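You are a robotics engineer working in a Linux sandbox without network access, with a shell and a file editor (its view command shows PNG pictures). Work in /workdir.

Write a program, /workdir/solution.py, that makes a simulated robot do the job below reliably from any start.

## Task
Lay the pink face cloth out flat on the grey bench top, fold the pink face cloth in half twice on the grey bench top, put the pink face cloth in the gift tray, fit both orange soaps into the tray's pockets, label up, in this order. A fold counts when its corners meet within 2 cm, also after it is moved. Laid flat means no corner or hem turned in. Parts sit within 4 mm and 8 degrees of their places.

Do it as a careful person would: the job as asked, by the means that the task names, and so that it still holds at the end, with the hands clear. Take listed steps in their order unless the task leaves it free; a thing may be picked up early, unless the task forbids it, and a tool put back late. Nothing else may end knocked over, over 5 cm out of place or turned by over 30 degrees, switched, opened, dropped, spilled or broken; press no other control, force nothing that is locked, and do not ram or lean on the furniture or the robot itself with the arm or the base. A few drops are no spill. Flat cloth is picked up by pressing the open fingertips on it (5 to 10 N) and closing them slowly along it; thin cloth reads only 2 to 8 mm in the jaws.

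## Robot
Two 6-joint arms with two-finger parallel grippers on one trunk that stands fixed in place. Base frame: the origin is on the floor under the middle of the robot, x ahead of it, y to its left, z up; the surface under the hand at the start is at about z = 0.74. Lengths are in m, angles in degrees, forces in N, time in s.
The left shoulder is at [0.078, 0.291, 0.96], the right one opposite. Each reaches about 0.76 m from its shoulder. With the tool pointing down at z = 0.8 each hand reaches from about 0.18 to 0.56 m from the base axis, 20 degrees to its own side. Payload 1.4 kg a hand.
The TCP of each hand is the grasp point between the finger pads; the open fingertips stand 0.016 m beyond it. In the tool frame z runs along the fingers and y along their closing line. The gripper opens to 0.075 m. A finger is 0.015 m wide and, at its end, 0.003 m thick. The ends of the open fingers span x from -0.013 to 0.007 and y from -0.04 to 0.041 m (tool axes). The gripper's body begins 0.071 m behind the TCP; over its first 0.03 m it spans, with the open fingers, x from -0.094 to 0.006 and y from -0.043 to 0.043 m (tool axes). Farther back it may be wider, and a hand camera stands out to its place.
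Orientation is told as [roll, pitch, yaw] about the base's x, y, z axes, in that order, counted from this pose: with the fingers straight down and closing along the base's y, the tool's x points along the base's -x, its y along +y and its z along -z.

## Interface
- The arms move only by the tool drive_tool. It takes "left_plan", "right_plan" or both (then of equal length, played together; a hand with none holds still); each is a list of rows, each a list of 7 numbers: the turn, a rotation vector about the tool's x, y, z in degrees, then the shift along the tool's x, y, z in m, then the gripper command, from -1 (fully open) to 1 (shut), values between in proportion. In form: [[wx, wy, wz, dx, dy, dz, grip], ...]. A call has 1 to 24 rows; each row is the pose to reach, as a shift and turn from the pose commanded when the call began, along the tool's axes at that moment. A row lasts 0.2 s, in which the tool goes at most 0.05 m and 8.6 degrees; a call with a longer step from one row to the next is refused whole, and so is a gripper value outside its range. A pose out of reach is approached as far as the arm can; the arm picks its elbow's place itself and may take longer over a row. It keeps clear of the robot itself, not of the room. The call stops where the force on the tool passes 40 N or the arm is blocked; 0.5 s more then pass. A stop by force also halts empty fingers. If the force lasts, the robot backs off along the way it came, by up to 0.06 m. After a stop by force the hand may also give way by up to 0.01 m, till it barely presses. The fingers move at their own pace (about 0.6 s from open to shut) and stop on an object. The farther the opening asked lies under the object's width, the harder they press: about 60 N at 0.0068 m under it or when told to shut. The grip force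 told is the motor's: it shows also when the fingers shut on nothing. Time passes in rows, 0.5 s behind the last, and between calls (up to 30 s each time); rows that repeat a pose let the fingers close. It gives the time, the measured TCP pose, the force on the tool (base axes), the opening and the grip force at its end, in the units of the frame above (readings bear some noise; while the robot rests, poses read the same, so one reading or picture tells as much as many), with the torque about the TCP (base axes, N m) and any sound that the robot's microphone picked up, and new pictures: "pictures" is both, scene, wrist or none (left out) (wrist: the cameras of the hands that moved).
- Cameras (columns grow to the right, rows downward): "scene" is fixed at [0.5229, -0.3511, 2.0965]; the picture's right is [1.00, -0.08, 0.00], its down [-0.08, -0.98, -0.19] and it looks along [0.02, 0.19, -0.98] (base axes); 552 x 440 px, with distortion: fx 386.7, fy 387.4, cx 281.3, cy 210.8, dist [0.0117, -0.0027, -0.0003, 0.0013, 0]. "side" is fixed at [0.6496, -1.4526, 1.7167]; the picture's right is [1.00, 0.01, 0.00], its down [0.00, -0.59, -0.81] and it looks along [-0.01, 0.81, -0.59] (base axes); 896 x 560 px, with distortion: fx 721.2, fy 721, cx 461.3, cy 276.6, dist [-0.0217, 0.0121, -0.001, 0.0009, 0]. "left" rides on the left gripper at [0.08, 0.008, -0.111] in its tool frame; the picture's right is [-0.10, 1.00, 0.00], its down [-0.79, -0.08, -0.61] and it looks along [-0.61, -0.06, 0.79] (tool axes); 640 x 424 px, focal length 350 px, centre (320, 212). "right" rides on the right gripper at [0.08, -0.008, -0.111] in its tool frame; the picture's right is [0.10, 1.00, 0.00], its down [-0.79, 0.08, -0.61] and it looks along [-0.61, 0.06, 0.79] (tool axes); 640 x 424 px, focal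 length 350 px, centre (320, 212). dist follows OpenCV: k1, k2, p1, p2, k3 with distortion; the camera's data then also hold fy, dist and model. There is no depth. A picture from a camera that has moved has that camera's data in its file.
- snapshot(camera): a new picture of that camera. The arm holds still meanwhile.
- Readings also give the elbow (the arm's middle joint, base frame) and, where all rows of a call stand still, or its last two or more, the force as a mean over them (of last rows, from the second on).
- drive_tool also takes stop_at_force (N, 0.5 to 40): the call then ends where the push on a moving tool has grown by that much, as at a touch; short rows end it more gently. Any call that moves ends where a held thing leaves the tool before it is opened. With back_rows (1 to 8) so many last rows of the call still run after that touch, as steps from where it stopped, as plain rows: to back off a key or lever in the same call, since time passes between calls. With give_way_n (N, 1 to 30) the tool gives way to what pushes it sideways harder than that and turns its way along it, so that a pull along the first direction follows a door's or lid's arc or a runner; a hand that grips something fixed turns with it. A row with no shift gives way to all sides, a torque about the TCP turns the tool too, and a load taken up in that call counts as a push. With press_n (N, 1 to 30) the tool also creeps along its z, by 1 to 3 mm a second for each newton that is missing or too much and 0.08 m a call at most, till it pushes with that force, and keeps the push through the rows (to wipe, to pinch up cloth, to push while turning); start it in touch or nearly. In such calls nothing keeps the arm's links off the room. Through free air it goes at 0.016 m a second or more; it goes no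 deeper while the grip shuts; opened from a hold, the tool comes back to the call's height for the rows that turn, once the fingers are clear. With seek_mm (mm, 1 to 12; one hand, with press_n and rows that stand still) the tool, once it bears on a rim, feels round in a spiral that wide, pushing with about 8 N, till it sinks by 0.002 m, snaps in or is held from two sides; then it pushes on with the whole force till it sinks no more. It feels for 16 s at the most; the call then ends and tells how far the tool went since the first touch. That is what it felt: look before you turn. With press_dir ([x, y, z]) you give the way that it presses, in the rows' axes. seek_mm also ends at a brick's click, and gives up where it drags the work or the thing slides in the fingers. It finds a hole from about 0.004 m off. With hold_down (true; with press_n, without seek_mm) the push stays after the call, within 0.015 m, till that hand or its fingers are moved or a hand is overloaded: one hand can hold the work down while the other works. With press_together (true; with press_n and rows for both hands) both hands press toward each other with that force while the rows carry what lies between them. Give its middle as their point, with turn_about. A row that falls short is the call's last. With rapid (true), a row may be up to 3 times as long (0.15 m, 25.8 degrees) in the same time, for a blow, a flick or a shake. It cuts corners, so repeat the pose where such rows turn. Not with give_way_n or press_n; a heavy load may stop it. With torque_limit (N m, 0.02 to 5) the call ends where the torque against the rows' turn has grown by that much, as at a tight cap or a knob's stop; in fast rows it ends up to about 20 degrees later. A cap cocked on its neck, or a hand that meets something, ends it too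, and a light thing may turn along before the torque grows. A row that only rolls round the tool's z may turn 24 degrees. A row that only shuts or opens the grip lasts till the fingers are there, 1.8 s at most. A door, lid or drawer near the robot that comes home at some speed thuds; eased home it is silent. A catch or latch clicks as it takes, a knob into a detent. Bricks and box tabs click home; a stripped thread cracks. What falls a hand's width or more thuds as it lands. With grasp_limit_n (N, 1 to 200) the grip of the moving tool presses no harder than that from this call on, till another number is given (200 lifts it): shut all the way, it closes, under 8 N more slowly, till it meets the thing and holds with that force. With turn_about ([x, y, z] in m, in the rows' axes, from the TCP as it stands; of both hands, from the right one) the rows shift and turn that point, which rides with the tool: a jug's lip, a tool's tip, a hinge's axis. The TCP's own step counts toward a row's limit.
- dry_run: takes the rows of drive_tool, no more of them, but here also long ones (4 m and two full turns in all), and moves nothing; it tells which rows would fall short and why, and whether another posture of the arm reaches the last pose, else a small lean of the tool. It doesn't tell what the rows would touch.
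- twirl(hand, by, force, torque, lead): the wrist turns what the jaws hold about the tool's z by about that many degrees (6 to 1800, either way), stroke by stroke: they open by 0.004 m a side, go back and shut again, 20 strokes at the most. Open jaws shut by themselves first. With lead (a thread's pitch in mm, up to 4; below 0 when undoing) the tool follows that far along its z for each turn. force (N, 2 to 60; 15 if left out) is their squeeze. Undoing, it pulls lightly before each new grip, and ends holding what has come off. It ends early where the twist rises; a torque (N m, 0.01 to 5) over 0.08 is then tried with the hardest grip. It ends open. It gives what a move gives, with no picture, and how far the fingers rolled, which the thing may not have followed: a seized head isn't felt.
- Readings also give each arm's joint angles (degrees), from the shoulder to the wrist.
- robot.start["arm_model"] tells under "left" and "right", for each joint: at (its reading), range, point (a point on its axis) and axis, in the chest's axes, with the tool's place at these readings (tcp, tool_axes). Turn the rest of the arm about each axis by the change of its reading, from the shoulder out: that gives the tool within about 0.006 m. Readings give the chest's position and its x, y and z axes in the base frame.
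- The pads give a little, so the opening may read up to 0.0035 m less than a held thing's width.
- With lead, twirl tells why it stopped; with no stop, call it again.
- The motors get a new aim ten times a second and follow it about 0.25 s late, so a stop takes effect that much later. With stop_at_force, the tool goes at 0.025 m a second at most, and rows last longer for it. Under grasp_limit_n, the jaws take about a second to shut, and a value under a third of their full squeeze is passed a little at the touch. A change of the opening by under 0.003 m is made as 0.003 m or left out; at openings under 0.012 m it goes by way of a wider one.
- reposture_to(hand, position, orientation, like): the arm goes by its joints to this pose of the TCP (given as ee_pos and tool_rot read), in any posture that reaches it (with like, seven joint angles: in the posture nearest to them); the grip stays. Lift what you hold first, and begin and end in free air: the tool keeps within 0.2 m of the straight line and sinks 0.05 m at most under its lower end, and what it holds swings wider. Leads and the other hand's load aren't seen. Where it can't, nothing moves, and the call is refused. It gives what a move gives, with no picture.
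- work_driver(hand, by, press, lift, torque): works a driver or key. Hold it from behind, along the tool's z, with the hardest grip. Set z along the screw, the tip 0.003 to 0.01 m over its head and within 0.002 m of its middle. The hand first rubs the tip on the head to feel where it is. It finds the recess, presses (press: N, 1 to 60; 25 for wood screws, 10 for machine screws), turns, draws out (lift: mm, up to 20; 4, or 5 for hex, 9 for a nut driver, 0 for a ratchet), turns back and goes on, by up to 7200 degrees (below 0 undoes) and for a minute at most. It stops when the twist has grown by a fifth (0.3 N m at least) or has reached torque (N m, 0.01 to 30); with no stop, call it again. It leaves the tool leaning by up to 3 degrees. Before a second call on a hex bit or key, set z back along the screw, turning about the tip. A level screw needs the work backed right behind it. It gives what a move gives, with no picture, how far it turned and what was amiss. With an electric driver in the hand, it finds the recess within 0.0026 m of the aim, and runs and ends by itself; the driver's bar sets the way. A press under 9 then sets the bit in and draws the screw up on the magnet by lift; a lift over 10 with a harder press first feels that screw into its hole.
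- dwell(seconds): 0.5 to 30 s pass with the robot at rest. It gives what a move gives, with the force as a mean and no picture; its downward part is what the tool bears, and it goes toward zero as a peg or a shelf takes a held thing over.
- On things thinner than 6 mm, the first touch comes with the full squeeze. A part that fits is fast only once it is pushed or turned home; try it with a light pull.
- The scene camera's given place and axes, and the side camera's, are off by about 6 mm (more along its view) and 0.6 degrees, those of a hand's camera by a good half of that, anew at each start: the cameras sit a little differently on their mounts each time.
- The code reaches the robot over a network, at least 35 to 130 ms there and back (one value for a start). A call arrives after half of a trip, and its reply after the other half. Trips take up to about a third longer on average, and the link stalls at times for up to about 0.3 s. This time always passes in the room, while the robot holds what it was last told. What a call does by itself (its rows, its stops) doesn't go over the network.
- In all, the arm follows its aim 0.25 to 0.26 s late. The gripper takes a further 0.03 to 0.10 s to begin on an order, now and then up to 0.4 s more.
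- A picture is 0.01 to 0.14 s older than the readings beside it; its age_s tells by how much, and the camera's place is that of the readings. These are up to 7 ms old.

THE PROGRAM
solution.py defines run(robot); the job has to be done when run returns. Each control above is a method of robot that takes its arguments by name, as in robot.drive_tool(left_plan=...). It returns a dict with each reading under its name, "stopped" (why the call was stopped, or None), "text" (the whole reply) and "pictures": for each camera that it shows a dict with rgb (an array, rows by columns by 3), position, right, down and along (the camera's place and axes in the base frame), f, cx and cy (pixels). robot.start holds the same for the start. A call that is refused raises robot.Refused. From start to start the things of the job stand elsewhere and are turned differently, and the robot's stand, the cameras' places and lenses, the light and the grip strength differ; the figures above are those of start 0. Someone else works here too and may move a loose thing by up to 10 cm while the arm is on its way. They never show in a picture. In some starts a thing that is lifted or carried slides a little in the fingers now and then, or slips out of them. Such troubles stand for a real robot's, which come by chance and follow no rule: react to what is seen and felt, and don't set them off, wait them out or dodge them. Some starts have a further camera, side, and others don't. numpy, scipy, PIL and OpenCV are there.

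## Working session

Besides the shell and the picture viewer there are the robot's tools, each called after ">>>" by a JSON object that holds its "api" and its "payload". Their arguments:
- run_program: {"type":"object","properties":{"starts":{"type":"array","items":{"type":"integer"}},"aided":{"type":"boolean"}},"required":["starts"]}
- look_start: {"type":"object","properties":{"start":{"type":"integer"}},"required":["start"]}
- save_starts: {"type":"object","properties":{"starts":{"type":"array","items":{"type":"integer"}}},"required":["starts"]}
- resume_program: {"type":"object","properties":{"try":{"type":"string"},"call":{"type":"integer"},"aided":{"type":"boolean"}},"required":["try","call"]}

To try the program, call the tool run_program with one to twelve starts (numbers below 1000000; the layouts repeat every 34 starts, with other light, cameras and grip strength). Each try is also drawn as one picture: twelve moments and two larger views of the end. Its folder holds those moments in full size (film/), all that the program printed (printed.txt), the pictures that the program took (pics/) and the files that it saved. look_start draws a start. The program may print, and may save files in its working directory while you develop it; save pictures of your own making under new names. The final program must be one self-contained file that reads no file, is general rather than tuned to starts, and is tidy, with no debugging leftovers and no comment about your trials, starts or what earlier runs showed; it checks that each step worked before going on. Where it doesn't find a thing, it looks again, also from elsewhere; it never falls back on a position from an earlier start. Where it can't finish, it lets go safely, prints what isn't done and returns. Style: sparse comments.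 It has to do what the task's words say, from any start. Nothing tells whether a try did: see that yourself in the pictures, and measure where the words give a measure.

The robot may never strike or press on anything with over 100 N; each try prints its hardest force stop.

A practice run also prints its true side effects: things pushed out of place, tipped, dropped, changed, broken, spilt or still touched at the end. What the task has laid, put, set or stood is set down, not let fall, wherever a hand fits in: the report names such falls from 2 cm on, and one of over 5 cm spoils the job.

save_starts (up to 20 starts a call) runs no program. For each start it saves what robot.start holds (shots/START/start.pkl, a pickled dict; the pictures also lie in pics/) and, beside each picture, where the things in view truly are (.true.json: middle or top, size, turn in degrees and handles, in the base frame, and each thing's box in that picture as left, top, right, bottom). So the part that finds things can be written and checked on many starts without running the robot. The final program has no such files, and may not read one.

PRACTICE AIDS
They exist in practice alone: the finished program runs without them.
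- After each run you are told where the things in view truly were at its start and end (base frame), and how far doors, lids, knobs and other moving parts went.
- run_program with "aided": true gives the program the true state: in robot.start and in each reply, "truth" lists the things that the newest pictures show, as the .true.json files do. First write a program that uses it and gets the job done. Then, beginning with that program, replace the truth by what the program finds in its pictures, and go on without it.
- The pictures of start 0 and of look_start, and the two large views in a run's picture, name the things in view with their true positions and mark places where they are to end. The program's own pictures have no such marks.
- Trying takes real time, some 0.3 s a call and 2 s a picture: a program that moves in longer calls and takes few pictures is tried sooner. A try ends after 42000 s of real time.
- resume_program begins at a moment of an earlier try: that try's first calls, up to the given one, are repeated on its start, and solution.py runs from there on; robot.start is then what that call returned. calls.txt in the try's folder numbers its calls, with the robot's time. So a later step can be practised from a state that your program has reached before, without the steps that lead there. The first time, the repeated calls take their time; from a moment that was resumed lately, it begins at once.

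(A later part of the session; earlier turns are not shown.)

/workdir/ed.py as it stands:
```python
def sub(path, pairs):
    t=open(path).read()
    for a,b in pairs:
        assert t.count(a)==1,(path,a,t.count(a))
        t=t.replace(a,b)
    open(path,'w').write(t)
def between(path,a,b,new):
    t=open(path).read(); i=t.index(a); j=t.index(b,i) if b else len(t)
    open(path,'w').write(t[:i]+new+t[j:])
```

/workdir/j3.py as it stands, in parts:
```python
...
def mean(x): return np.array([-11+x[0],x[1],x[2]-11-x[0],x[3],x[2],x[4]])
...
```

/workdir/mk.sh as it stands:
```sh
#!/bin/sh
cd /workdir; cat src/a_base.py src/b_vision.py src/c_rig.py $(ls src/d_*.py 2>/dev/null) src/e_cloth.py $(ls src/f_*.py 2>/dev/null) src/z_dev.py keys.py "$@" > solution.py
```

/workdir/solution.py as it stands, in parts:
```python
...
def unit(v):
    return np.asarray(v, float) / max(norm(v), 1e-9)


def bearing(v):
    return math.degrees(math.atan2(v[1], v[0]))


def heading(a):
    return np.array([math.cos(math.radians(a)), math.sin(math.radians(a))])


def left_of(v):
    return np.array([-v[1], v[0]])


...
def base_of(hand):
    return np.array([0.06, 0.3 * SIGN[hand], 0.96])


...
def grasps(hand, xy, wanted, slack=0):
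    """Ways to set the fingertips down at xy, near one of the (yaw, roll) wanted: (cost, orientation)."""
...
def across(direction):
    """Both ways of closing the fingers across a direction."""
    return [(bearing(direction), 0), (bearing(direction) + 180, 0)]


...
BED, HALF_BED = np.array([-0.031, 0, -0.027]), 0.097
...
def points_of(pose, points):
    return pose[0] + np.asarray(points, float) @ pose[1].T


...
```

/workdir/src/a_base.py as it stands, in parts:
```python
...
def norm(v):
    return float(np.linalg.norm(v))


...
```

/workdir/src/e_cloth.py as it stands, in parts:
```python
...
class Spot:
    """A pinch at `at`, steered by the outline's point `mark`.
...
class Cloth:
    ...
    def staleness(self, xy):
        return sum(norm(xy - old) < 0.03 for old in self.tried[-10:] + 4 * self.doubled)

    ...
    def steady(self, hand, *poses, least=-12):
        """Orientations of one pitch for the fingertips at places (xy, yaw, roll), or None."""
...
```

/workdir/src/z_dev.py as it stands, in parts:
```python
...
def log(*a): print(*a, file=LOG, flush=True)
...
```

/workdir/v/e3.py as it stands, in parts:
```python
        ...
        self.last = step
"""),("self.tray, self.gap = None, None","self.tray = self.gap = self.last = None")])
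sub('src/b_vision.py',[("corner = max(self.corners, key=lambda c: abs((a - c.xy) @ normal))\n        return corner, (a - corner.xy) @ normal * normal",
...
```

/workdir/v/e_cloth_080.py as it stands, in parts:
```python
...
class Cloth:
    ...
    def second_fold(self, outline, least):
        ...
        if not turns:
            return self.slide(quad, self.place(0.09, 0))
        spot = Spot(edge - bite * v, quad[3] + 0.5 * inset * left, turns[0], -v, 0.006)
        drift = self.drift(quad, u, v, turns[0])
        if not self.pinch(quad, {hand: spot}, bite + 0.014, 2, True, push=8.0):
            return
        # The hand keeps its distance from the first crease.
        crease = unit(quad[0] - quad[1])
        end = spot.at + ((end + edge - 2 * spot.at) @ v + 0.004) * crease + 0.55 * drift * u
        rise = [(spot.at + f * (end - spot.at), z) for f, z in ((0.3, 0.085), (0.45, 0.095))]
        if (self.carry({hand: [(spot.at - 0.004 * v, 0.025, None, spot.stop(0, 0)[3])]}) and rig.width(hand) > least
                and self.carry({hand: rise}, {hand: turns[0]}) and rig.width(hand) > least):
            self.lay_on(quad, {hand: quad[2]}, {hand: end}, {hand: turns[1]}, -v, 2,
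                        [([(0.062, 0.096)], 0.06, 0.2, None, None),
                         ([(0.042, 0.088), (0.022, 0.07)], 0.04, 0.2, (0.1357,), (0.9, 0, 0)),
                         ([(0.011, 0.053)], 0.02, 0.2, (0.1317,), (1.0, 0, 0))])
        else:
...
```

```bash
cd /workdir; cat > m2.py <<'E'
import glob,re,sys,numpy as np,itertools
from scipy.stats import norm as N
def get(runs):
    out=[]
    for r in runs:
        for f in sorted(glob.glob(f'runs/{r}_start*/log.txt')):
            c={}
            for l in open(f):
                if l.startswith('ST fold1') : c['f1']=[float(x) for x in re.findall(r'-?\d+',l[9:].replace('B-A','').replace('C-D',''))[:4]]
                if l.startswith(('ST fold2','ST stow')) and 'max=' in l: c[l.split()[1]]=[float(x) for x in re.findall(r'-?\d+',l.split(' ',2)[2])[:6]]
                if l.startswith('BED') and 'stow' in c: break
            if len(c)==3 and max(map(abs,c['stow']))<35: out.append(c['f1']+c['fold2']+c['stow'])
    return np.array(out)
def worst(X):
    P=np.concatenate([np.zeros((len(X),1,2)),X.reshape(-1,3,2)],1); return np.linalg.norm(P[:,:,None]-P[:,None],axis=3).max((1,2))
new=get(['094','096']); old=get(['086','087','088','089','091','092','093'])
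print(len(new),len(old)); print(new.mean(0).round(1),new.std(0).round(1)); print(old.mean(0).round(1),old.std(0).round(1))
for name,X in (('new',new),('old',old)):
  print(name)
  for du in (-2,0,2,4):
    row=[]
    for dv in (-7.5,-5,-2.5,0,2.5):
        d=np.array([0,0,du,dv,du,dv]); a,b=worst(X[:,4:10]+d),worst(X[:,10:]+0.7*d)
        row.append(f"{N.cdf((20-a)/1.5).mean():.2f}/{N.cdf((20-b)/1.5).mean():.2f}/{(N.cdf((20-a)/1.5)*N.cdf((20-b)/1.5)).mean():.2f}")
    print(du,*row)
E
python3 m2.py
```

```text
24 68
[  0.8 -11.9   6.3 -13.4 -10.8  -0.6 -11.8   3.7  -0.8   6.5 -12.5  -1.4
 -14.2   2.2  -2.5  -1.6] [4.7 3.5 4.9 4.  3.3 5.3 3.5 6.  6.3 5.5 4.7 5.7 5.2 5.2 7.  6.6]
[  3.2 -10.3   6.6 -12.7  -9.4  -2.6  -9.6   0.6   2.9   3.6  -9.2  -2.9
 -10.4  -1.1   3.7  -4.3] [5.1 3.8 4.6 3.6 3.5 5.7 3.5 5.4 4.8 5.3 5.  5.6 4.7 5.3 6.4 5.9]
new
-2 0.90/0.76/0.68 0.90/0.78/0.70 0.87/0.78/0.66 0.78/0.77/0.58 0.65/0.73/0.46
0 0.94/0.78/0.72 0.95/0.80/0.75 0.92/0.81/0.73 0.83/0.80/0.64 0.69/0.77/0.52
2 0.94/0.75/0.70 0.94/0.77/0.72 0.90/0.78/0.70 0.82/0.78/0.63 0.71/0.76/0.53
4 0.88/0.70/0.65 0.86/0.72/0.64 0.82/0.74/0.62 0.76/0.74/0.58 0.65/0.73/0.49
old
-2 0.89/0.58/0.53 0.92/0.63/0.59 0.92/0.66/0.62 0.89/0.69/0.63 0.83/0.70/0.61
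0 0.88/0.56/0.52 0.91/0.60/0.57 0.90/0.63/0.59 0.87/0.66/0.59 0.80/0.68/0.57
2 0.81/0.54/0.48 0.84/0.58/0.52 0.83/0.61/0.54 0.79/0.62/0.53 0.72/0.63/0.49
4 0.67/0.50/0.42 0.69/0.54/0.44 0.68/0.56/0.44 0.64/0.57/0.43 0.55/0.57/0.37
```

```bash
cd /workdir; cp src/e_cloth.py v/e_cloth_096.py; cp src/b_vision.py v/b_vision_096.py; diff v/e_cloth_093.py src/e_cloth.py; diff v/b_vision_093.py src/b_vision.py; cat strip.py
```

```text
56,57c56,58
<     trail = heading(bearing(tray[1][:, 0]) + turn)
<     return points_of(tray, BED)[:2] + (off[0] - 0.002) * trail + (off[1] - 0.008) * left_of(trail), trail
---
>     trail, bed = heading(bearing(tray[1][:, 0]) + turn), points_of(tray, BED)[:2]
>     bed = bed + 0.008 * left_of(unit(bed - base_of('right')[:2]))
>     return bed + (off[0] - 0.007) * trail + (off[1] - 0.007) * left_of(trail), trail
74c75
<         self.tray = None
---
>         self.tray, self.last, self.gap = None, None, 0.0
249a251
>         self.last = step
371c373,382
<     def within_reach(self, drags):
---
>     def drags_to_peel(self, outline):
>         """A cloth that is doubled along its diagonal opens when the upper of two corners is drawn back across it."""
>         corner, across_it = outline.apex()
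>         if norm(across_it) < 0.1 or outline.area > 0.6 * CLOTH ** 2:
>             return []
>         places = [self.place(x, y) for x in np.arange(-0.03, 0.3, 0.03) for y in np.arange(-0.13, 0.19, 0.03)]
>         return [(norm(to - corner.xy - 0.36 * unit(across_it)), corner, to) for to in places
>                 if (to - corner.xy) @ unit(across_it) > 0.18]
> 
>     def within_reach(self, drags, depth=0.02):
375c386
<             at = corner.xy + 0.02 * corner.inward
---
>             at = corner.xy + depth * corner.inward
395a407,416
>     def peel(self, outline, hand, spot, to):
>         """Pinch the top layer alone and turn it over."""
>         self.tried.append(spot.mark)
>         log('PEEL', hand, spot.mark, to)  #DEV
>         azimuth = bearing(to - base_of(hand)[:2])
>         arc = [(spot.at + f * (to - spot.at), z) for f, z in ((0.3, 0.11), (0.6, 0.11), (1, 0.02), (1, 0.007))]
>         if (self.pinch(outline.points, {hand: spot}, 0.032, 3, push=4.0, level=0.002)
>                 and self.carry({hand: [(spot.at, 0.03)]}, {hand: spot.R})):
>             self.carry({hand: arc}, {hand: tool(azimuth + np.clip(wrap(yaw_of(spot.R) - azimuth), -95, 95))}, 0.03)
> 
397d417
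<         """Lift the cloth by one point till it hangs free, and draw it down over the work area."""
408c428,441
<         log('SHAKE', hand, spot.at, on_bed)  #DEV
---
>         self.hoist(outline, hand, spot, 0.044, level=BED_LEVEL * on_bed)
> 
>     def unpack(self, outline):
>         """Take the packet out of the tray by the corner of its top layer, so that it falls open."""
>         hand, (quad, u, v) = 'right', self.frame_of(outline, self.spine)
>         at = quad[1] + 0.04 * u + 0.025 * v
>         inside = self.in_tray(at) - BED[:2]
>         at = at + self.tray[1][:2, :2] @ (np.clip(inside, 0.033 - HALF_BED, HALF_BED - 0.033) - inside)
>         for _, R in grasps(hand, at + self.shift[hand], across(u + v), 60)[:1]:
>             self.hoist(outline, hand, Spot(at, quad[1], R), 0.032, push=4.0, level=BED_LEVEL + self.floor[hand] + 0.007)
> 
>     def hoist(self, outline, hand, spot, width, **options):
>         """Lift the cloth by one point till it hangs free, and draw it down over the work area."""
>         log('SHAKE', hand, spot.at, options)  #DEV
415c448
<         if (self.pinch(outline.points, {hand: spot}, 0.044, 3, level=BED_LEVEL * on_bed)
---
>         if (self.pinch(outline.points, {hand: spot}, width, 3, **options)
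420c453
<     def moves(self, outline, stuck):
---
>     def moves(self, outline, stuck, idle):
427a461,463
>         if idle in (2, 4) or self.last in (self.shake_out, self.unpack):
>             for drag in self.within_reach(self.drags_to_peel(outline), 0.038):
>                 yield self.peel, *drag
444c480
<                 moves = list(itertools.islice(self.moves(outline, stuck), stuck // 2 + 1))
---
>                 moves = list(itertools.islice(self.moves(outline, stuck, idle), stuck // 2 + 1))
623c659
<         end = spot.at + ((end + edge - 2 * spot.at) @ v + 0.0079) * crease + (0.55 * drift - 0.001) * u
---
>         end = spot.at + ((end + edge - 2 * spot.at) @ v + 0.0079) * crease + (0.55 * drift - 0.0025) * u
734c770,772
<             rig.stay([hand], pictures='wrist')  #DEV
---
>             corner = end.at + self.shift[hand] - 0.04 * end.inward - 0.02 * left_of(end.inward)
>             self.gap = corner_gap(rig.hand_view(hand), corner, end.inward, self.lift[hand] + self.floor[hand] + 0.0245)
>             log('GAP', self.gap, DBG.pop('gap', None))  #DEV
765,767c803,806
<         outline = self.look()
<         for rounds in range(8):
<             outline = self.spread(outline, rounds and outline.area < 0.56 * CLOTH ** 2)
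---
>         outline, limits = self.look(), [0.021, 0.022, 0.022]
>         limits = VAR.get('limits', limits)  #DEV
>         for rounds in range(10):
>             outline, self.gap = self.spread(outline, rounds and outline.area < 0.33 * CLOTH ** 2), 0.0
770c809,814
<                 return
---
>                 if self.gap < limits.pop(0):
>                     return
>                 if not limits:
>                     return print('The corners of the folded cloth may lie over 2 cm apart.')
>                 print('The corners may not meet: folding again.')
>                 outline = self.attempt(self.unpack, outline)
110a111,116
>     def rim(self):
>         """The points round the largest pink area."""
>         mask = cv2.morphologyEx(self.pink(), cv2.MORPH_CLOSE, np.ones((5, 5), np.uint8))
>         contours = cv2.findContours(mask, cv2.RETR_EXTERNAL, cv2.CHAIN_APPROX_NONE)[0]
>         return self.place(max(contours, key=cv2.contourArea)[:, 0]) if contours else None
> 
136a143,152
> def bends(ring, near, far):
>     """By how many degrees a closed line turns left at each point, between its stretches before and after."""
>     ahead, behind = np.roll(ring, -far, 0) - np.roll(ring, -near, 0), np.roll(ring, near, 0) - np.roll(ring, far, 0)
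>     return wrap(np.degrees(np.arctan2(*ahead.T[::-1]) - np.arctan2(*behind.T[::-1])))
> 
> 
> def peaks(levels, reach, least):
>     return (levels >= np.max([np.roll(levels, k) for k in range(-reach, reach + 1)], 0)) & (levels > least)
> 
> 
164,172c180,184
<         pts = self.points
<         ahead = np.roll(pts, -14, 0) - np.roll(pts, -3, 0)
<         behind = np.roll(pts, 3, 0) - np.roll(pts, 14, 0)
<         bend = wrap(np.degrees(np.arctan2(ahead[:, 1], ahead[:, 0]) - np.arctan2(behind[:, 1], behind[:, 0])))
<         bend = sum(np.roll(bend, k) for k in range(-3, 4)) / 7
<         peak = np.max([np.roll(bend, k) for k in range(-12, 13)], 0)
<         corners = []
<         for i in np.flatnonzero((bend >= peak) & (bend > 38)):
<             inward = unit(unit(ahead[i]) - unit(behind[i]))
---
>         bend = bends(self.points, 3, 14)
>         bend, corners = sum(np.roll(bend, k) for k in range(-3, 4)) / 7, []
>         for i in np.flatnonzero(peaks(bend, 12, 38)):
>             arc = self.stretch(i - 14, i + 14)
>             inward = unit(unit(arc[-1] - arc[-12]) + unit(arc[0] - arc[11]))
196a209,216
>     def apex(self):
>         """The corner farthest from the longest chord, and the way from it to that chord."""
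>         lengths = np.linalg.norm(self.points[:, None] - self.points, axis=2)
>         a, b = self.points[list(np.unravel_index(lengths.argmax(), lengths.shape))]
>         normal = left_of(unit(b - a))
>         corner = max(self.corners, key=lambda c: abs((a - c.xy) @ normal), default=None)
>         return corner, (a - corner.xy) @ normal * normal if corner else np.zeros(2)
> 
257,260c277,278
<         patch = Patch(view, xy - 0.17, xy + 0.17, 0.0008, BENCH + z)
<         mask = cv2.morphologyEx(patch.pink(), cv2.MORPH_CLOSE, np.ones((5, 5), np.uint8))
<         contours = cv2.findContours(mask, cv2.RETR_EXTERNAL, cv2.CHAIN_APPROX_NONE)[0]
<         if not contours:
---
>         rim = Patch(view, xy - 0.17, xy + 0.17, 0.0008, BENCH + z).rim()
>         if rim is None:
262c280
<         x, y = np.array([ahead, out]) @ (patch.place(max(contours, key=cv2.contourArea)[:, 0]) - xy).T
---
>         x, y = np.array([ahead, out]) @ (rim - xy).T
270a289,308
> 
> 
> def corner_gap(view, xy, way, z):
>     """How far a packet's inner layers stand out from its top corner near xy, 0 if none show; its spine lies that `way`.
> 
>     Seen aslant, the top corner at height z is the last sharp bend of the silhouette's stepped end.
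>     """
>     rim, axes = Patch(view, xy - 0.07, xy + 0.07, 0.0005, BENCH + z).rim(), np.array([way, left_of(way)])
>     if rim is None:
>         return 0.0
>     rim = (rim - view.at[:2]) @ axes.T
>     outer, bend = rim[np.argmin(rim @ [1, 0.6])], bends(rim, 0, 8)
>     bend *= np.sign(bend.sum())
>     tops = rim[peaks(bend, 5, 35) & (np.linalg.norm(rim - outer, axis=1) < 0.04) & (rim[:, 1] < outer[1] + 0.004)]
>     top = max(tops, key=lambda p: p[0], default=outer)
>     near = (rim - top)[rim[:, 1] < top[1] + 0.035]
>     out = near[near[:, 0] <= 0.6 * near[:, 0].min()]
>     gap = [out[:, 0].min(), out[np.argmin(out.sum(1)), 1]] + 0.008 * top / (view.at[2] - BENCH - z)
>     DBG['gap'] = (gap * 1000).round(1)  #DEV
>     return math.hypot(gap[0], max(gap[1], 0)) if gap[0] < -0.005 else 0.0
import re
s=''.join(open(f'src/{n}.py').read() for n in ('a_base','b_vision','c_rig','d_things','e_cloth','f_soap','g_run'))
s='\n'.join(l for l in s.split('\n') if '#DEV' not in l)
s=re.sub(r'\n+(# -{20})',r'\n\n\n\1',s); s=re.sub(r'\n{4,}','\n\n\n',s).rstrip()+'\n'
assert not re.search(r'\b(VAR|DBG|log\(|dev_|NOW|TRUTH)',s.replace('np.log(','')),re.findall(r'.*\b(?:VAR|DBG|log\(|dev_|NOW|TRUTH).*',s)
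open('solution.py','w').write(s); compile(s,'solution.py','exec'); print(len(s.split('\n')),'lines')
```

```bash
cd /workdir; cp v/e_cloth_093.py src/e_cloth.py; cp v/b_vision_093.py src/b_vision.py; python3 - <<'E'
s=open('v/e3.py').read()
s=s.replace('("self.tray, self.gap = None, None","self.tray = self.gap = self.last = None")','("        self.tray = None\\n","        self.tray = self.last = None\\n")').replace("self.last in (self.shake_out, self.unpack)","self.last == self.shake_out")
exec(s)
sub('src/e_cloth.py',[("""    trail = heading(bearing(tray[1][:, 0]) + turn)
    return points_of(tray, BED)[:2] + (off[0] - 0.002) * trail + (off[1] - 0.008) * left_of(trail), trail
""","""    trail, bed = heading(bearing(tray[1][:, 0]) + turn), points_of(tray, BED)[:2]
    bed = bed + 0.008 * left_of(unit(bed - base_of('right')[:2]))
    return bed + (off[0] - 0.007) * trail + (off[1] - 0.007) * left_of(trail), trail
"""),("(0.55 * drift - 0.001) * u","0.55 * drift * u")])
E
./mk.sh src/g_run.py src/x31.py; ls shots/4/pics | head -3; W=0.0104 SEQ="[0,1,2,3,4,4,6]" timeout 300 python3 fake.py 4 | tail; grep -E "EXC|^(FOLD|STOW|SURVEY|PLAN|END|NOTE missed)" log.txt | cut -c1-150| head -20; python3 strip.py; awk 'length>120' solution.py; python3 -m pyflakes solution.py; grep -n -B2 -A12 "^LAY" runs/096_start280/log.txt | cut -c1-220 | head -70
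```

```text
000_left.json
000_left.png
000_left.true.json
Not done: fitting the soaps (a soap is not to be seen).
4 310.99999999999994
FOLD1
FOLD2
STOW
END 310.99999999999994  tray [0.444, -0.238] -79.0
2027 lines
                if tries == 2 or all(abs(offs[h] @ s.inward) < 0.005 and norm(offs[h]) < 0.01 for h, s in spots.items()):
                holds += [(cost + 600 * depth + 25 * self.staleness(corner.xy), hand, Spot(at, corner.xy, R), inside > 0)
            turns = self.steady(hand, (at - 0.019 * u, yaw, s * 5), (corner - s * 0.022 * v + 0.13 * u, yaw, 0), least=14)
26-LOOK t=97/184 area=0.60 angles=[108, 93, 102, 51] open=0.61 top=0.781 oc=[[0.557, 0.291, 0.745], [0.302, 0.211, 0.747], [0.31, 0.019, 0.756], [0.43, 0.089, 0.743]]
27-  holds [41, 56] [18]
28:LAY edge [0.56 0.28] [0.31 0.21]
29-  | ['left hand out of reach, approached as far as the arm can: row 9 (row 9: the arm would meet the other arm; short by 0.006 m and 0.0 degrees)', 'right hand out of reach, approached as far as the arm can: row 9 (ro
30-  | ['right hand out of reach, approached as far as the arm can: row 1 (row 1: the arm would meet the other arm; short by 0.036 m and 1.0 degrees)']
31-  reposture t=117 l p=[0.208 0.533 0.929] e=[-1.6  3.2  3.1] rot=[ 0. -0. 55.] F=[0. 2. 1.] w=0.0749 ff=0.0
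32-  reposture t=118 r p=[ 0.209 -0.533  0.925] e=[-1.  -3.5 -0.8] rot=[ -1.  -1. -56.] F=[-2.  3. -2.] w=0.0745 ff=0.0
33-LOOK t=116/197 area=0.60 angles=[109, 92, 102, 52] open=0.61 top=0.781 oc=[[0.557, 0.291, 0.745], [0.302, 0.211, 0.747], [0.31, 0.019, 0.756], [0.43, 0.089, 0.743]]
34-  holds [51, 65] [28]
35:LAY edge [0.56 0.28] [0.31 0.21]
36-  | ['right hand out of reach, approached as far as the arm can: row 9 (row 9: the arm would meet the other arm; short by 0.011 m and 1.0 degrees)', 'stopped in row 9 (left hand): the arm was blocked (arm near the oth
37-  reposture t=136 l p=[0.209 0.533 0.929] e=[-1.2  3.5  2.7] rot=[ 0. -0. 55.] F=[1. 4. 2.] w=0.0749 ff=0.0
38-  reposture t=137 r p=[ 0.208 -0.53   0.927] e=[-2.3  0.3  1.5] rot=[ -1.   1. -55.] F=[ 3. -3.  1.] w=0.0749 ff=0.1
39-LOOK t=135/210 area=0.60 angles=[108, 93, 102, 53] open=0.61 top=0.781 oc=[[0.557, 0.291, 0.745], [0.302, 0.211, 0.747], [0.31, 0.019, 0.756], [0.43, 0.089, 0.743]]
40-  holds [61, 76] [39]
41:LAY corner [0.56 0.28] [0.31 0.21]
42-  sight left [-1.  2.] [-1.  4.] 0.96
43-  sight right [-6. 11.] [-1.  4.] 0.98
44-  sight left [1. 1.] [-2.  6.] 0.98
45-  sight right [-3.  1.] [-7. 15.] 0.98
46-  touch   t=150 l p=[0.544 0.275 0.756] e=[-0.8  1.  -0.8] rot=[  -1.   -0. -118.] F=[ 1. -1.  7.] w=0.0441 ff=0.0
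47-  touch   t=150 r p=[0.322 0.212 0.763] e=[0.7 3.  7.5] rot=[  1.  29. -55.] F=[3. 2. 8.] w=0.0437 ff=0.0
48-  level left -2.5 -2.5
49-  level right 5.8 5.8
50-  pinch   t=156 l p=[0.538 0.276 0.755] e=[-6.3  2.5  0.9] rot=[  -2.   -0. -118.] F=[ 0. -1. 11.] w=0.0042 ff=56.8
51-  pinch   t=156 r p=[0.334 0.214 0.764] e=[13.   4.7  3. ] rot=[  3.  28. -56.] F=[6. 6. 3.] w=0.0035 ff=57.2
52-  carry   t=157 l p=[0.535 0.276 0.786] e=[-8.9  1.9 -7.5] rot=[  -2.   -1. -118.] F=[-3. -1. -3.] w=0.0038 ff=56.7
53-  carry   t=157 r p=[0.335 0.213 0.798] e=[13.7  4.3 -2.2] rot=[  2.  28. -56.] F=[ 1. -1. -3.] w=0.0035 ff=57.3
--
58-LOOK t=174/293 area=0.92 angles=[126, 92, 86, 88] open=0.92 top=0.761 oc=[[0.312, 0.287, 0.746], [0.286, 0.028, 0.748], [0.469, 0.056, 0.743], [0.572, 0.25, 0.743]]
59-  holds [18, 29] [10, 13]
60:LAY edge [0.32 0.28] [0.29 0.03]
61-  sight left [-1. -1.] [-1.  7.] 0.97
62-  sight right [13. -1.] [-10.  16.] 0.97
63-  sight left [-2.  0.] [-2.  6.] 0.98
64-  sight right [-1. -2.] [ 3. 15.] 0.97
65-  touch   t=188 l p=[0.309 0.27  0.757] e=[-6.   1.8 -0.3] rot=[  6.  -2. -96.] F=[-1.  1.  9.] w=0.0441 ff=0.0
66-  touch   t=188 r p=[0.295 0.048 0.764] e=[-2.4 -4.  -0.7] rot=[ -7. -13.  85.] F=[-1. -0.  9.] w=0.0441 ff=0.1
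67-  level left -1.3 -3.8
68-  level right -2.0 3.7
69-  pinch   t=191 l p=[0.327 0.269 0.756] e=[-9.6  3.7  2.7] rot=[  5.  -1. -96.] F=[-7. -1. 13.] w=0.0042 ff=15.3
70-  pinch   t=191 r p=[0.31  0.05  0.764] e=[-8.6 -0.3  3.7] rot=[ -5. -13.  85.] F=[-7. -5. 11.] w=0.0038 ff=57.0
71-  carry   t=192 l p=[0.346 0.265 0.794] e=[ 9.2 -0.3  2.2] rot=[  9.  -2. -96.] F=[-1. -1. -3.] w=0.0038 ff=13.0
72-  carry   t=192 r p=[0.321 0.054 0.797] e=[ 1.6  4.4 -1.6] rot=[ -7. -15.  86.] F=[-2.  0. -3.] w=0.0038 ff=57.0
python3.13: No module named pyflakes
```

```bash
cd /workdir; python3 - <<'E'
from ed import *
sub('src/e_cloth.py',[("""                if tries == 2 or all(abs(offs[h] @ s.inward) < 0.005 and norm(offs[h]) < 0.01 for h, s in spots.items()):
""","""                if tries == 2 or all(abs(off @ spots[h].inward) < 0.005 and norm(off) < 0.01 for h, off in offs.items()):
""".replace("for h, off in offs.items()):","\n                                     for h, off in offs.items()):").replace("0.01 \n","0.01\n")),
("""                holds += [(cost + 600 * depth + 25 * self.staleness(corner.xy), hand, Spot(at, corner.xy, R), inside > 0)
                          for cost, R in grasps(hand, at + self.shift[hand], across(corner.inward), 60)[:1]]
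""","""                for cost, R in grasps(hand, at + self.shift[hand], across(corner.inward), 60)[:1]:
                    cost += 600 * depth + 25 * self.staleness(corner.xy)
                    holds.append((cost, hand, Spot(at, corner.xy, R), inside > 0))
"""),("""            turns = self.steady(hand, (at - 0.019 * u, yaw, s * 5), (corner - s * 0.022 * v + 0.13 * u, yaw, 0), least=14)
""","""            turns = self.steady(hand, (at - 0.019 * u, yaw, s * 5), (at + 0.094 * u, yaw, 0), least=14)
""")])
E
python3 strip.py; awk 'length>120' solution.py; W=0.0104 SEQ="[0,1,2,3,4,4,6]" timeout 300 python3 fake.py 4 | tail -3; cp solution.py v/final_097.py
```

```text
2029 lines
Not done: fitting the soaps (a soap is not to be seen).
4 305.3999999999999
```

>>> {"api": "run_program", "payload": {"starts": [400,401,402,403,404,405,406,407,408,409,410,411]}}

```text
start 400: the program ran to its end; ended at 1139 s after 675 calls; force stops 0; side effects: none; picture: runs/097_start400/film.png
truly, at the start (base frame, m): pink face cloth middle [0.571, 0.231, 0.758], its own corners [[0.551, 0.254, 0.743], [0.446, 0.227, 0.745], [0.48, 0.222, 0.762], [0.642, 0.149, 0.743]], 35% lying open; grey bench top top [0.545, -0.18, 0.74], turned -90.0 degrees; gift tray top [0.415, -0.39, 0.745], turned 76.0 degrees; wooden gift tray middle [0.422, -0.36, 0.756], turned 76.0 degrees; lemongrass guest soap middle [0.237, -0.279, 0.754], turned -95.0 degrees; lemongrass guest soap middle [0.231, -0.356, 0.754], turned -95.0 degrees; white soap tray middle [0.234, -0.317, 0.744], turned -95.0 degrees
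truly, at the end (base frame, m): pink face cloth middle [0.456, 0.196, 0.748], its own corners [[0.312, 0.303, 0.745], [0.539, 0.165, 0.743], [0.453, 0.167, 0.753], [0.548, 0.328, 0.744]], 57% lying open; grey bench top top [0.545, -0.18, 0.74], turned -90.0 degrees; gift tray top [0.415, -0.39, 0.745], turned 76.0 degrees; wooden gift tray middle [0.422, -0.36, 0.756], turned 76.0 degrees; lemongrass guest soap middle [0.237, -0.279, 0.754], turned -95.0 degrees; lemongrass guest soap middle [0.231, -0.356, 0.754], turned -95.0 degrees; white soap tray middle [0.234, -0.317, 0.744], turned -95.0 degrees
Not done: folding the cloth and putting it in the tray and fitting the soaps (the cloth does not lie flat).

start 401: the program ran to its end; ended at 331 s after 226 calls; force stops 0; side effects: none; picture: runs/097_start401/film.png
truly, at the start (base frame, m): pink face cloth middle [0.587, 0.232, 0.757], its own corners [[0.579, 0.258, 0.743], [0.461, 0.209, 0.75], [0.521, 0.136, 0.751], [0.679, 0.175, 0.743]], 41% lying open; grey bench top top [0.545, -0.18, 0.74], turned -90.0 degrees; gift tray top [0.47, -0.244, 0.745], turned -113.0 degrees; wooden gift tray middle [0.458, -0.272, 0.756], turned -113.0 degrees; lemongrass guest soap middle [0.231, -0.26, 0.754], turned -83.0 degrees; lemongrass guest soap middle [0.241, -0.337, 0.754], turned -83.0 degrees; white soap tray middle [0.236, -0.299, 0.744], turned -83.0 degrees
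truly, at the end (base frame, m): pink face cloth middle [0.483, -0.249, 0.759], its own corners [[0.527, -0.318, 0.767], [0.522, -0.333, 0.758], [0.522, -0.333, 0.749], [0.515, -0.323, 0.748]], 26% lying open; grey bench top top [0.545, -0.18, 0.74], turned -90.0 degrees; gift tray top [0.47, -0.243, 0.745], turned -113.0 degrees; wooden gift tray middle [0.458, -0.272, 0.756], turned -113.0 degrees; lemongrass guest soap middle [0.461, -0.383, 0.771], turned 157.0 degrees; lemongrass guest soap middle [0.377, -0.346, 0.771], turned 157.0 degrees; white soap tray middle [0.236, -0.299, 0.744], turned -83.0 degrees

start 402: the program ran to its end; ended at 504 s after 364 calls; force stops 0; side effects: none; picture: runs/097_start402/film.png
truly, at the start (base frame, m): pink face cloth middle [0.611, 0.4, 0.758], its own corners [[0.602, 0.425, 0.743], [0.483, 0.389, 0.745], [0.523, 0.35, 0.76], [0.685, 0.327, 0.743]], 38% lying open; grey bench top top [0.645, -0.03, 0.74], turned -90.0 degrees; gift tray top [0.567, -0.256, 0.745], turned 106.0 degrees; wooden gift tray middle [0.558, -0.226, 0.756], turned 106.0 degrees; lemongrass guest soap middle [0.345, -0.107, 0.754], turned -92.0 degrees; lemongrass guest soap middle [0.342, -0.185, 0.754], turned -92.0 degrees; white soap tray middle [0.344, -0.146, 0.744], turned -92.0 degrees
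truly, at the end (base frame, m): pink face cloth middle [0.571, -0.256, 0.76], its own corners [[0.534, -0.332, 0.769], [0.517, -0.318, 0.754], [0.522, -0.329, 0.748], [0.531, -0.331, 0.748]], 26% lying open; grey bench top top [0.645, -0.03, 0.74], turned -90.0 degrees; gift tray top [0.567, -0.256, 0.745], turned 106.0 degrees; wooden gift tray middle [0.558, -0.226, 0.756], turned 106.0 degrees; lemongrass guest soap middle [0.575, -0.118, 0.771], turned -164.0 degrees; lemongrass guest soap middle [0.486, -0.144, 0.771], turned 16.0 degrees; white soap tray middle [0.344, -0.146, 0.744], turned -92.0 degrees

start 403: the program ran to its end; ended at 342 s after 234 calls; force stops 0; side effects: none; picture: runs/097_start403/film.png
truly, at the start (base frame, m): pink face cloth middle [0.549, 0.19, 0.758], its own corners [[0.549, 0.216, 0.742], [0.422, 0.211, 0.745], [0.452, 0.161, 0.76], [0.607, 0.104, 0.743]], 39% lying open; grey bench top top [0.545, -0.23, 0.74], turned -90.0 degrees; gift tray top [0.42, -0.467, 0.745], turned 90.0 degrees; wooden gift tray middle [0.42, -0.436, 0.756], turned 90.0 degrees; lemongrass guest soap middle [0.249, -0.308, 0.754], turned -114.0 degrees; lemongrass guest soap middle [0.217, -0.379, 0.754], turned -114.0 degrees; white soap tray middle [0.233, -0.344, 0.744], turned -114.0 degrees
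truly, at the end (base frame, m): pink face cloth middle [0.443, -0.469, 0.759], its own corners [[0.497, -0.531, 0.771], [0.482, -0.545, 0.756], [0.491, -0.547, 0.749], [0.494, -0.538, 0.748]], 26% lying open; grey bench top top [0.545, -0.23, 0.74], turned -90.0 degrees; gift tray top [0.42, -0.466, 0.745], turned 90.0 degrees; wooden gift tray middle [0.42, -0.435, 0.756], turned 90.0 degrees; lemongrass guest soap middle [0.467, -0.335, 0.771], turned 0.0 degrees; lemongrass guest soap middle [0.375, -0.336, 0.771], turned 0.0 degrees; white soap tray middle [0.233, -0.344, 0.744], turned -114.0 degrees

start 404: the program ran to its end; ended at 341 s after 227 calls; force stops 0; side effects: none; picture: runs/097_start404/film.png
truly, at the start (base frame, m): pink face cloth middle [0.565, 0.276, 0.757], its own corners [[0.559, 0.306, 0.743], [0.438, 0.279, 0.747], [0.476, 0.211, 0.751], [0.64, 0.2, 0.743]], 41% lying open; grey bench top top [0.545, -0.18, 0.74], turned -90.0 degrees; gift tray top [0.459, -0.402, 0.745], turned 103.0 degrees; wooden gift tray middle [0.452, -0.372, 0.756], turned 103.0 degrees; lemongrass guest soap middle [0.229, -0.265, 0.754], turned -77.0 degrees; lemongrass guest soap middle [0.246, -0.341, 0.754], turned -77.0 degrees; white soap tray middle [0.238, -0.303, 0.744], turned -77.0 degrees
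truly, at the end (base frame, m): pink face cloth middle [0.467, -0.417, 0.759], its own corners [[0.429, -0.494, 0.769], [0.414, -0.492, 0.755], [0.42, -0.497, 0.75], [0.43, -0.496, 0.748]], 27% lying open; grey bench top top [0.545, -0.18, 0.74], turned -90.0 degrees; gift tray top [0.459, -0.402, 0.745], turned 103.0 degrees; wooden gift tray middle [0.452, -0.372, 0.756], turned 103.0 degrees; lemongrass guest soap middle [0.385, -0.285, 0.771], turned 13.0 degrees; lemongrass guest soap middle [0.475, -0.264, 0.771], turned 13.0 degrees; white soap tray middle [0.238, -0.303, 0.744], turned -77.0 degrees

start 405: the program ran to its end; ended at 372 s after 268 calls; force stops 0; side effects: none; picture: runs/097_start405/film.png
truly, at the start (base frame, m): pink face cloth middle [0.588, 0.396, 0.757], its own corners [[0.589, 0.424, 0.743], [0.459, 0.419, 0.745], [0.492, 0.345, 0.756], [0.653, 0.316, 0.743]], 40% lying open; grey bench top top [0.545, -0.03, 0.74], turned -90.0 degrees; gift tray top [0.466, -0.113, 0.745], turned -106.0 degrees; wooden gift tray middle [0.458, -0.142, 0.756], turned -106.0 degrees; lemongrass guest soap middle [0.251, -0.133, 0.754], turned -98.0 degrees; lemongrass guest soap middle [0.24, -0.21, 0.754], turned -98.0 degrees; white soap tray middle [0.246, -0.171, 0.744], turned -98.0 degrees
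truly, at the end (base frame, m): pink face cloth middle [0.531, -0.063, 0.758], its own corners [[0.582, -0.131, 0.77], [0.571, -0.145, 0.754], [0.574, -0.144, 0.748], [0.58, -0.132, 0.748]], 27% lying open; grey bench top top [0.545, -0.03, 0.74], turned -90.0 degrees; gift tray top [0.521, -0.066, 0.745], turned -105.0 degrees; wooden gift tray middle [0.513, -0.096, 0.756], turned -105.0 degrees; lemongrass guest soap middle [0.444, -0.18, 0.771], turned -15.0 degrees; lemongrass guest soap middle [0.532, -0.205, 0.771], turned 165.0 degrees; white soap tray middle [0.246, -0.171, 0.744], turned -98.0 degrees

start 406: the program ran to its end; ended at 345 s after 253 calls; force stops 0; side effects: none; picture: runs/097_start406/film.png
truly, at the start (base frame, m): pink face cloth middle [0.489, 0.306, 0.755], its own corners [[0.485, 0.336, 0.742], [0.363, 0.337, 0.748], [0.398, 0.206, 0.743], [0.558, 0.219, 0.743]], 48% lying open; grey bench top top [0.545, -0.13, 0.74], turned -90.0 degrees; gift tray top [0.511, -0.253, 0.745], turned 162.0 degrees; wooden gift tray middle [0.481, -0.243, 0.756], turned 162.0 degrees; lemongrass guest soap middle [0.251, -0.226, 0.754], turned -94.0 degrees; lemongrass guest soap middle [0.246, -0.304, 0.754], turned -94.0 degrees; white soap tray middle [0.248, -0.265, 0.744], turned -94.0 degrees
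truly, at the end (base frame, m): pink face cloth middle [0.518, -0.264, 0.76], its own corners [[0.566, -0.332, 0.767], [0.555, -0.347, 0.759], [0.554, -0.347, 0.749], [0.556, -0.336, 0.748]], 26% lying open; grey bench top top [0.545, -0.13, 0.74], turned -90.0 degrees; gift tray top [0.511, -0.253, 0.745], turned 162.0 degrees; wooden gift tray middle [0.481, -0.243, 0.756], turned 162.0 degrees; lemongrass guest soap middle [0.373, -0.258, 0.771], turned -108.0 degrees; lemongrass guest soap middle [0.401, -0.17, 0.771], turned -108.0 degrees; white soap tray middle [0.248, -0.265, 0.744], turned -94.0 degrees

start 407: the program ran to its end; ended at 335 s after 240 calls; force stops 0; side effects: none; picture: runs/097_start407/film.png
truly, at the start (base frame, m): pink face cloth middle [0.558, 0.271, 0.756], its own corners [[0.548, 0.295, 0.743], [0.43, 0.263, 0.745], [0.481, 0.191, 0.752], [0.643, 0.202, 0.743]], 40% lying open; grey bench top top [0.545, -0.13, 0.74], turned -90.0 degrees; gift tray top [0.461, -0.246, 0.745], turned -119.0 degrees; wooden gift tray middle [0.445, -0.273, 0.756], turned -119.0 degrees; lemongrass guest soap middle [0.232, -0.236, 0.754], turned -103.0 degrees; lemongrass guest soap middle [0.214, -0.312, 0.754], turned -103.0 degrees; white soap tray middle [0.223, -0.274, 0.744], turned -103.0 degrees
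truly, at the end (base frame, m): pink face cloth middle [0.467, -0.254, 0.76], its own corners [[0.5, -0.335, 0.767], [0.483, -0.343, 0.759], [0.488, -0.343, 0.752], [0.494, -0.322, 0.748]], 27% lying open; grey bench top top [0.545, -0.13, 0.74], turned -90.0 degrees; gift tray top [0.46, -0.247, 0.745], turned -119.0 degrees; wooden gift tray middle [0.445, -0.274, 0.756], turned -119.0 degrees; lemongrass guest soap middle [0.437, -0.384, 0.771], turned 151.0 degrees; lemongrass guest soap middle [0.356, -0.338, 0.771], turned 151.0 degrees; white soap tray middle [0.223, -0.274, 0.744], turned -103.0 degrees

start 408: the program ran to its end; ended at 441 s after 312 calls; force stops 1, the hardest at 40 N; side effects: none; picture: runs/097_start408/film.png
truly, at the start (base frame, m): pink face cloth middle [0.621, 0.231, 0.757], its own corners [[0.614, 0.257, 0.742], [0.493, 0.218, 0.745], [0.547, 0.137, 0.75], [0.703, 0.164, 0.743]], 41% lying open; grey bench top top [0.595, -0.13, 0.74], turned -90.0 degrees; gift tray top [0.548, -0.199, 0.745], turned 151.0 degrees; wooden gift tray middle [0.521, -0.184, 0.756], turned 151.0 degrees; lemongrass guest soap middle [0.28, -0.236, 0.754], turned -98.0 degrees; lemongrass guest soap middle [0.269, -0.313, 0.754], turned -98.0 degrees; white soap tray middle [0.275, -0.274, 0.744], turned -98.0 degrees
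truly, at the end (base frame, m): pink face cloth middle [0.602, -0.272, 0.761], its own corners [[0.632, -0.35, 0.766], [0.618, -0.361, 0.764], [0.612, -0.364, 0.749], [0.61, -0.351, 0.748]], 26% lying open; grey bench top top [0.595, -0.13, 0.74], turned -90.0 degrees; gift tray top [0.596, -0.274, 0.745], turned 151.0 degrees; wooden gift tray middle [0.569, -0.259, 0.756], turned 151.0 degrees; lemongrass guest soap middle [0.504, -0.171, 0.771], turned -119.0 degrees; lemongrass guest soap middle [0.459, -0.252, 0.771], turned -119.0 degrees; white soap tray middle [0.275, -0.274, 0.744], turned -98.0 degrees

start 409: the program ran to its end; ended at 342 s after 237 calls; force stops 0; side effects: none; picture: runs/097_start409/film.png
truly, at the start (base frame, m): pink face cloth middle [0.524, 0.221, 0.757], its own corners [[0.512, 0.242, 0.743], [0.402, 0.179, 0.75], [0.48, 0.116, 0.748], [0.617, 0.178, 0.743]], 40% lying open; grey bench top top [0.545, -0.18, 0.74], turned -90.0 degrees; gift tray top [0.403, -0.285, 0.745], turned -84.0 degrees; wooden gift tray middle [0.406, -0.315, 0.756], turned -84.0 degrees; lemongrass guest soap middle [0.24, -0.281, 0.754], turned -90.0 degrees; lemongrass guest soap middle [0.24, -0.359, 0.754], turned -90.0 degrees; white soap tray middle [0.24, -0.32, 0.744], turned -90.0 degrees
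truly, at the end (base frame, m): pink face cloth middle [0.415, -0.281, 0.761], its own corners [[0.479, -0.339, 0.748], [0.486, -0.332, 0.753], [0.486, -0.332, 0.759], [0.484, -0.328, 0.766]], 25% lying open; grey bench top top [0.545, -0.18, 0.74], turned -90.0 degrees; gift tray top [0.403, -0.285, 0.745], turned -84.0 degrees; wooden gift tray middle [0.407, -0.315, 0.756], turned -84.0 degrees; lemongrass guest soap middle [0.463, -0.41, 0.771], turned -174.0 degrees; lemongrass guest soap middle [0.372, -0.42, 0.771], turned -174.0 degrees; white soap tray middle [0.24, -0.32, 0.744], turned -90.0 degrees

start 410: the program ran to its end; ended at 379 s after 274 calls; force stops 0; side effects: none; picture: runs/097_start410/film.png
truly, at the start (base frame, m): pink face cloth middle [0.692, 0.328, 0.758], its own corners [[0.685, 0.354, 0.743], [0.561, 0.329, 0.745], [0.607, 0.318, 0.764], [0.762, 0.249, 0.743]], 36% lying open; grey bench top top [0.595, -0.13, 0.74], turned -90.0 degrees; gift tray top [0.57, -0.204, 0.745], turned 169.0 degrees; wooden gift tray middle [0.54, -0.198, 0.756], turned 169.0 degrees; lemongrass guest soap middle [0.282, -0.236, 0.754], turned -97.0 degrees; lemongrass guest soap middle [0.273, -0.313, 0.754], turned -97.0 degrees; white soap tray middle [0.277, -0.274, 0.744], turned -97.0 degrees
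truly, at the end (base frame, m): pink face cloth middle [0.576, -0.203, 0.76], its own corners [[0.62, -0.275, 0.768], [0.623, -0.273, 0.748], [0.628, -0.276, 0.753], [0.629, -0.279, 0.757]], 25% lying open; grey bench top top [0.595, -0.13, 0.74], turned -90.0 degrees; gift tray top [0.571, -0.204, 0.745], turned 169.0 degrees; wooden gift tray middle [0.54, -0.198, 0.756], turned 169.0 degrees; lemongrass guest soap middle [0.434, -0.225, 0.771], turned -101.0 degrees; lemongrass guest soap middle [0.451, -0.135, 0.771], turned -101.0 degrees; white soap tray middle [0.277, -0.274, 0.744], turned -97.0 degrees

start 411: the program ran to its end; ended at 435 s after 305 calls; force stops 0; side effects: none; picture: runs/097_start411/film.png
truly, at the start (base frame, m): pink face cloth middle [0.609, 0.209, 0.757], its own corners [[0.583, 0.229, 0.743], [0.484, 0.196, 0.745], [0.522, 0.184, 0.76], [0.68, 0.132, 0.744]], 36% lying open; grey bench top top [0.545, -0.18, 0.74], turned -90.0 degrees; gift tray top [0.497, -0.19, 0.745], turned -136.0 degrees; wooden gift tray middle [0.475, -0.211, 0.756], turned -136.0 degrees; lemongrass guest soap middle [0.235, -0.256, 0.754], turned -84.0 degrees; lemongrass guest soap middle [0.244, -0.333, 0.754], turned -84.0 degrees; white soap tray middle [0.24, -0.295, 0.744], turned -84.0 degrees
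truly, at the end (base frame, m): pink face cloth middle [0.502, -0.188, 0.76], its own corners [[0.505, -0.272, 0.766], [0.491, -0.278, 0.756], [0.495, -0.282, 0.748], [0.494, -0.268, 0.748]], 27% lying open; grey bench top top [0.545, -0.18, 0.74], turned -90.0 degrees; gift tray top [0.497, -0.19, 0.745], turned -136.0 degrees; wooden gift tray middle [0.475, -0.211, 0.756], turned -136.0 degrees; lemongrass guest soap middle [0.436, -0.314, 0.771], turned -46.0 degrees; lemongrass guest soap middle [0.372, -0.248, 0.771], turned -46.0 degrees; white soap tray middle [0.24, -0.295, 0.744], turned -84.0 degrees
```

```bash
cd /workdir; ls; ls runs | tail -20; wc -l solution.py; cmp solution.py v/final_097.py && echo same
```

```text
__pycache__
al.py
an.py
an2.py
an3.py
an4.py
an5.py
an6.py
an7.py
an8.py
an9.py
bt.py
cd.py
cr.py
cs.py
cy.py
cy2.py
cy3.py
cy4.py
e1.py
e2.py
e3.py
e4.py
e5.py
e6.py
ed.py
ex.py
ex2.py
f1.py
f1v.py
f2.py
f3.py
fake.py
fin.py
finals.txt
fm.py
g1.py
g2.py
g3.py
g4.py
g5.py
g6.py
g7.py
gap.py
geo.py
h2.py
hp.py
hq.py
hv.py
j1.py
j10.py
j2.py
j3.py
j4.py
j5.py
j6.py
j7.py
j8.py
j9.py
jv.py
k1.py
keys.py
kin.py
l18.py
ld.py
lib0.py
lib1.py
log.txt
lp.py
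lq.py
lv.py
lv2.py
m2.py
mc.py
mk.sh
mk43.py
mm.py
mont.py
mw.py
ov.py
pics
pk.py
ps.py
pv.py
q.py
q2.py
r1.py
r10.py
r11.py
r12.py
r13.py
r14.py
r15.py
r16.py
r17.py
r18.py
r19.py
r2.py
r20.py
r21.py
r22.py
r23.py
r24.py
r25.py
r26.py
r27.py
r28.py
r29.py
r3.py
r30.py
r31.py
r4.py
r5.py
r6.py
r7.py
r8.py
r9.py
runs
rv.sh
seg.sh
seq.sh
shots
shots.json
sm.sh
sm2.sh
so.py
so2.py
solution.py
sp1.py
src
st.sh
start0
strip.py
sv.py
t1.py
t10.py
t11.py
t12.py
t2.py
t3.py
t4.py
t5.py
t6.py
t7.py
t8.py
t885.py
t9.py
t_scene.py
t_tips.py
tl.py
tr.sh
u1.py
u2.py
u3.py
u4.py
u5.py
u6.py
u7.py
u8.py
u9.py
v
vv.py
vw.py
vw2.py
w1.py
w2.py
w3.py
w4.py
w5.py
wv.py
096_start276
096_start277
096_start278
096_start279
096_start280
096_start282
096_start283
096_start284
097_start400
097_start401
097_start402
097_start403
097_start404
097_start405
097_start406
097_start407
097_start408
097_start409
097_start410
097_start411
2028 solution.py
same
```

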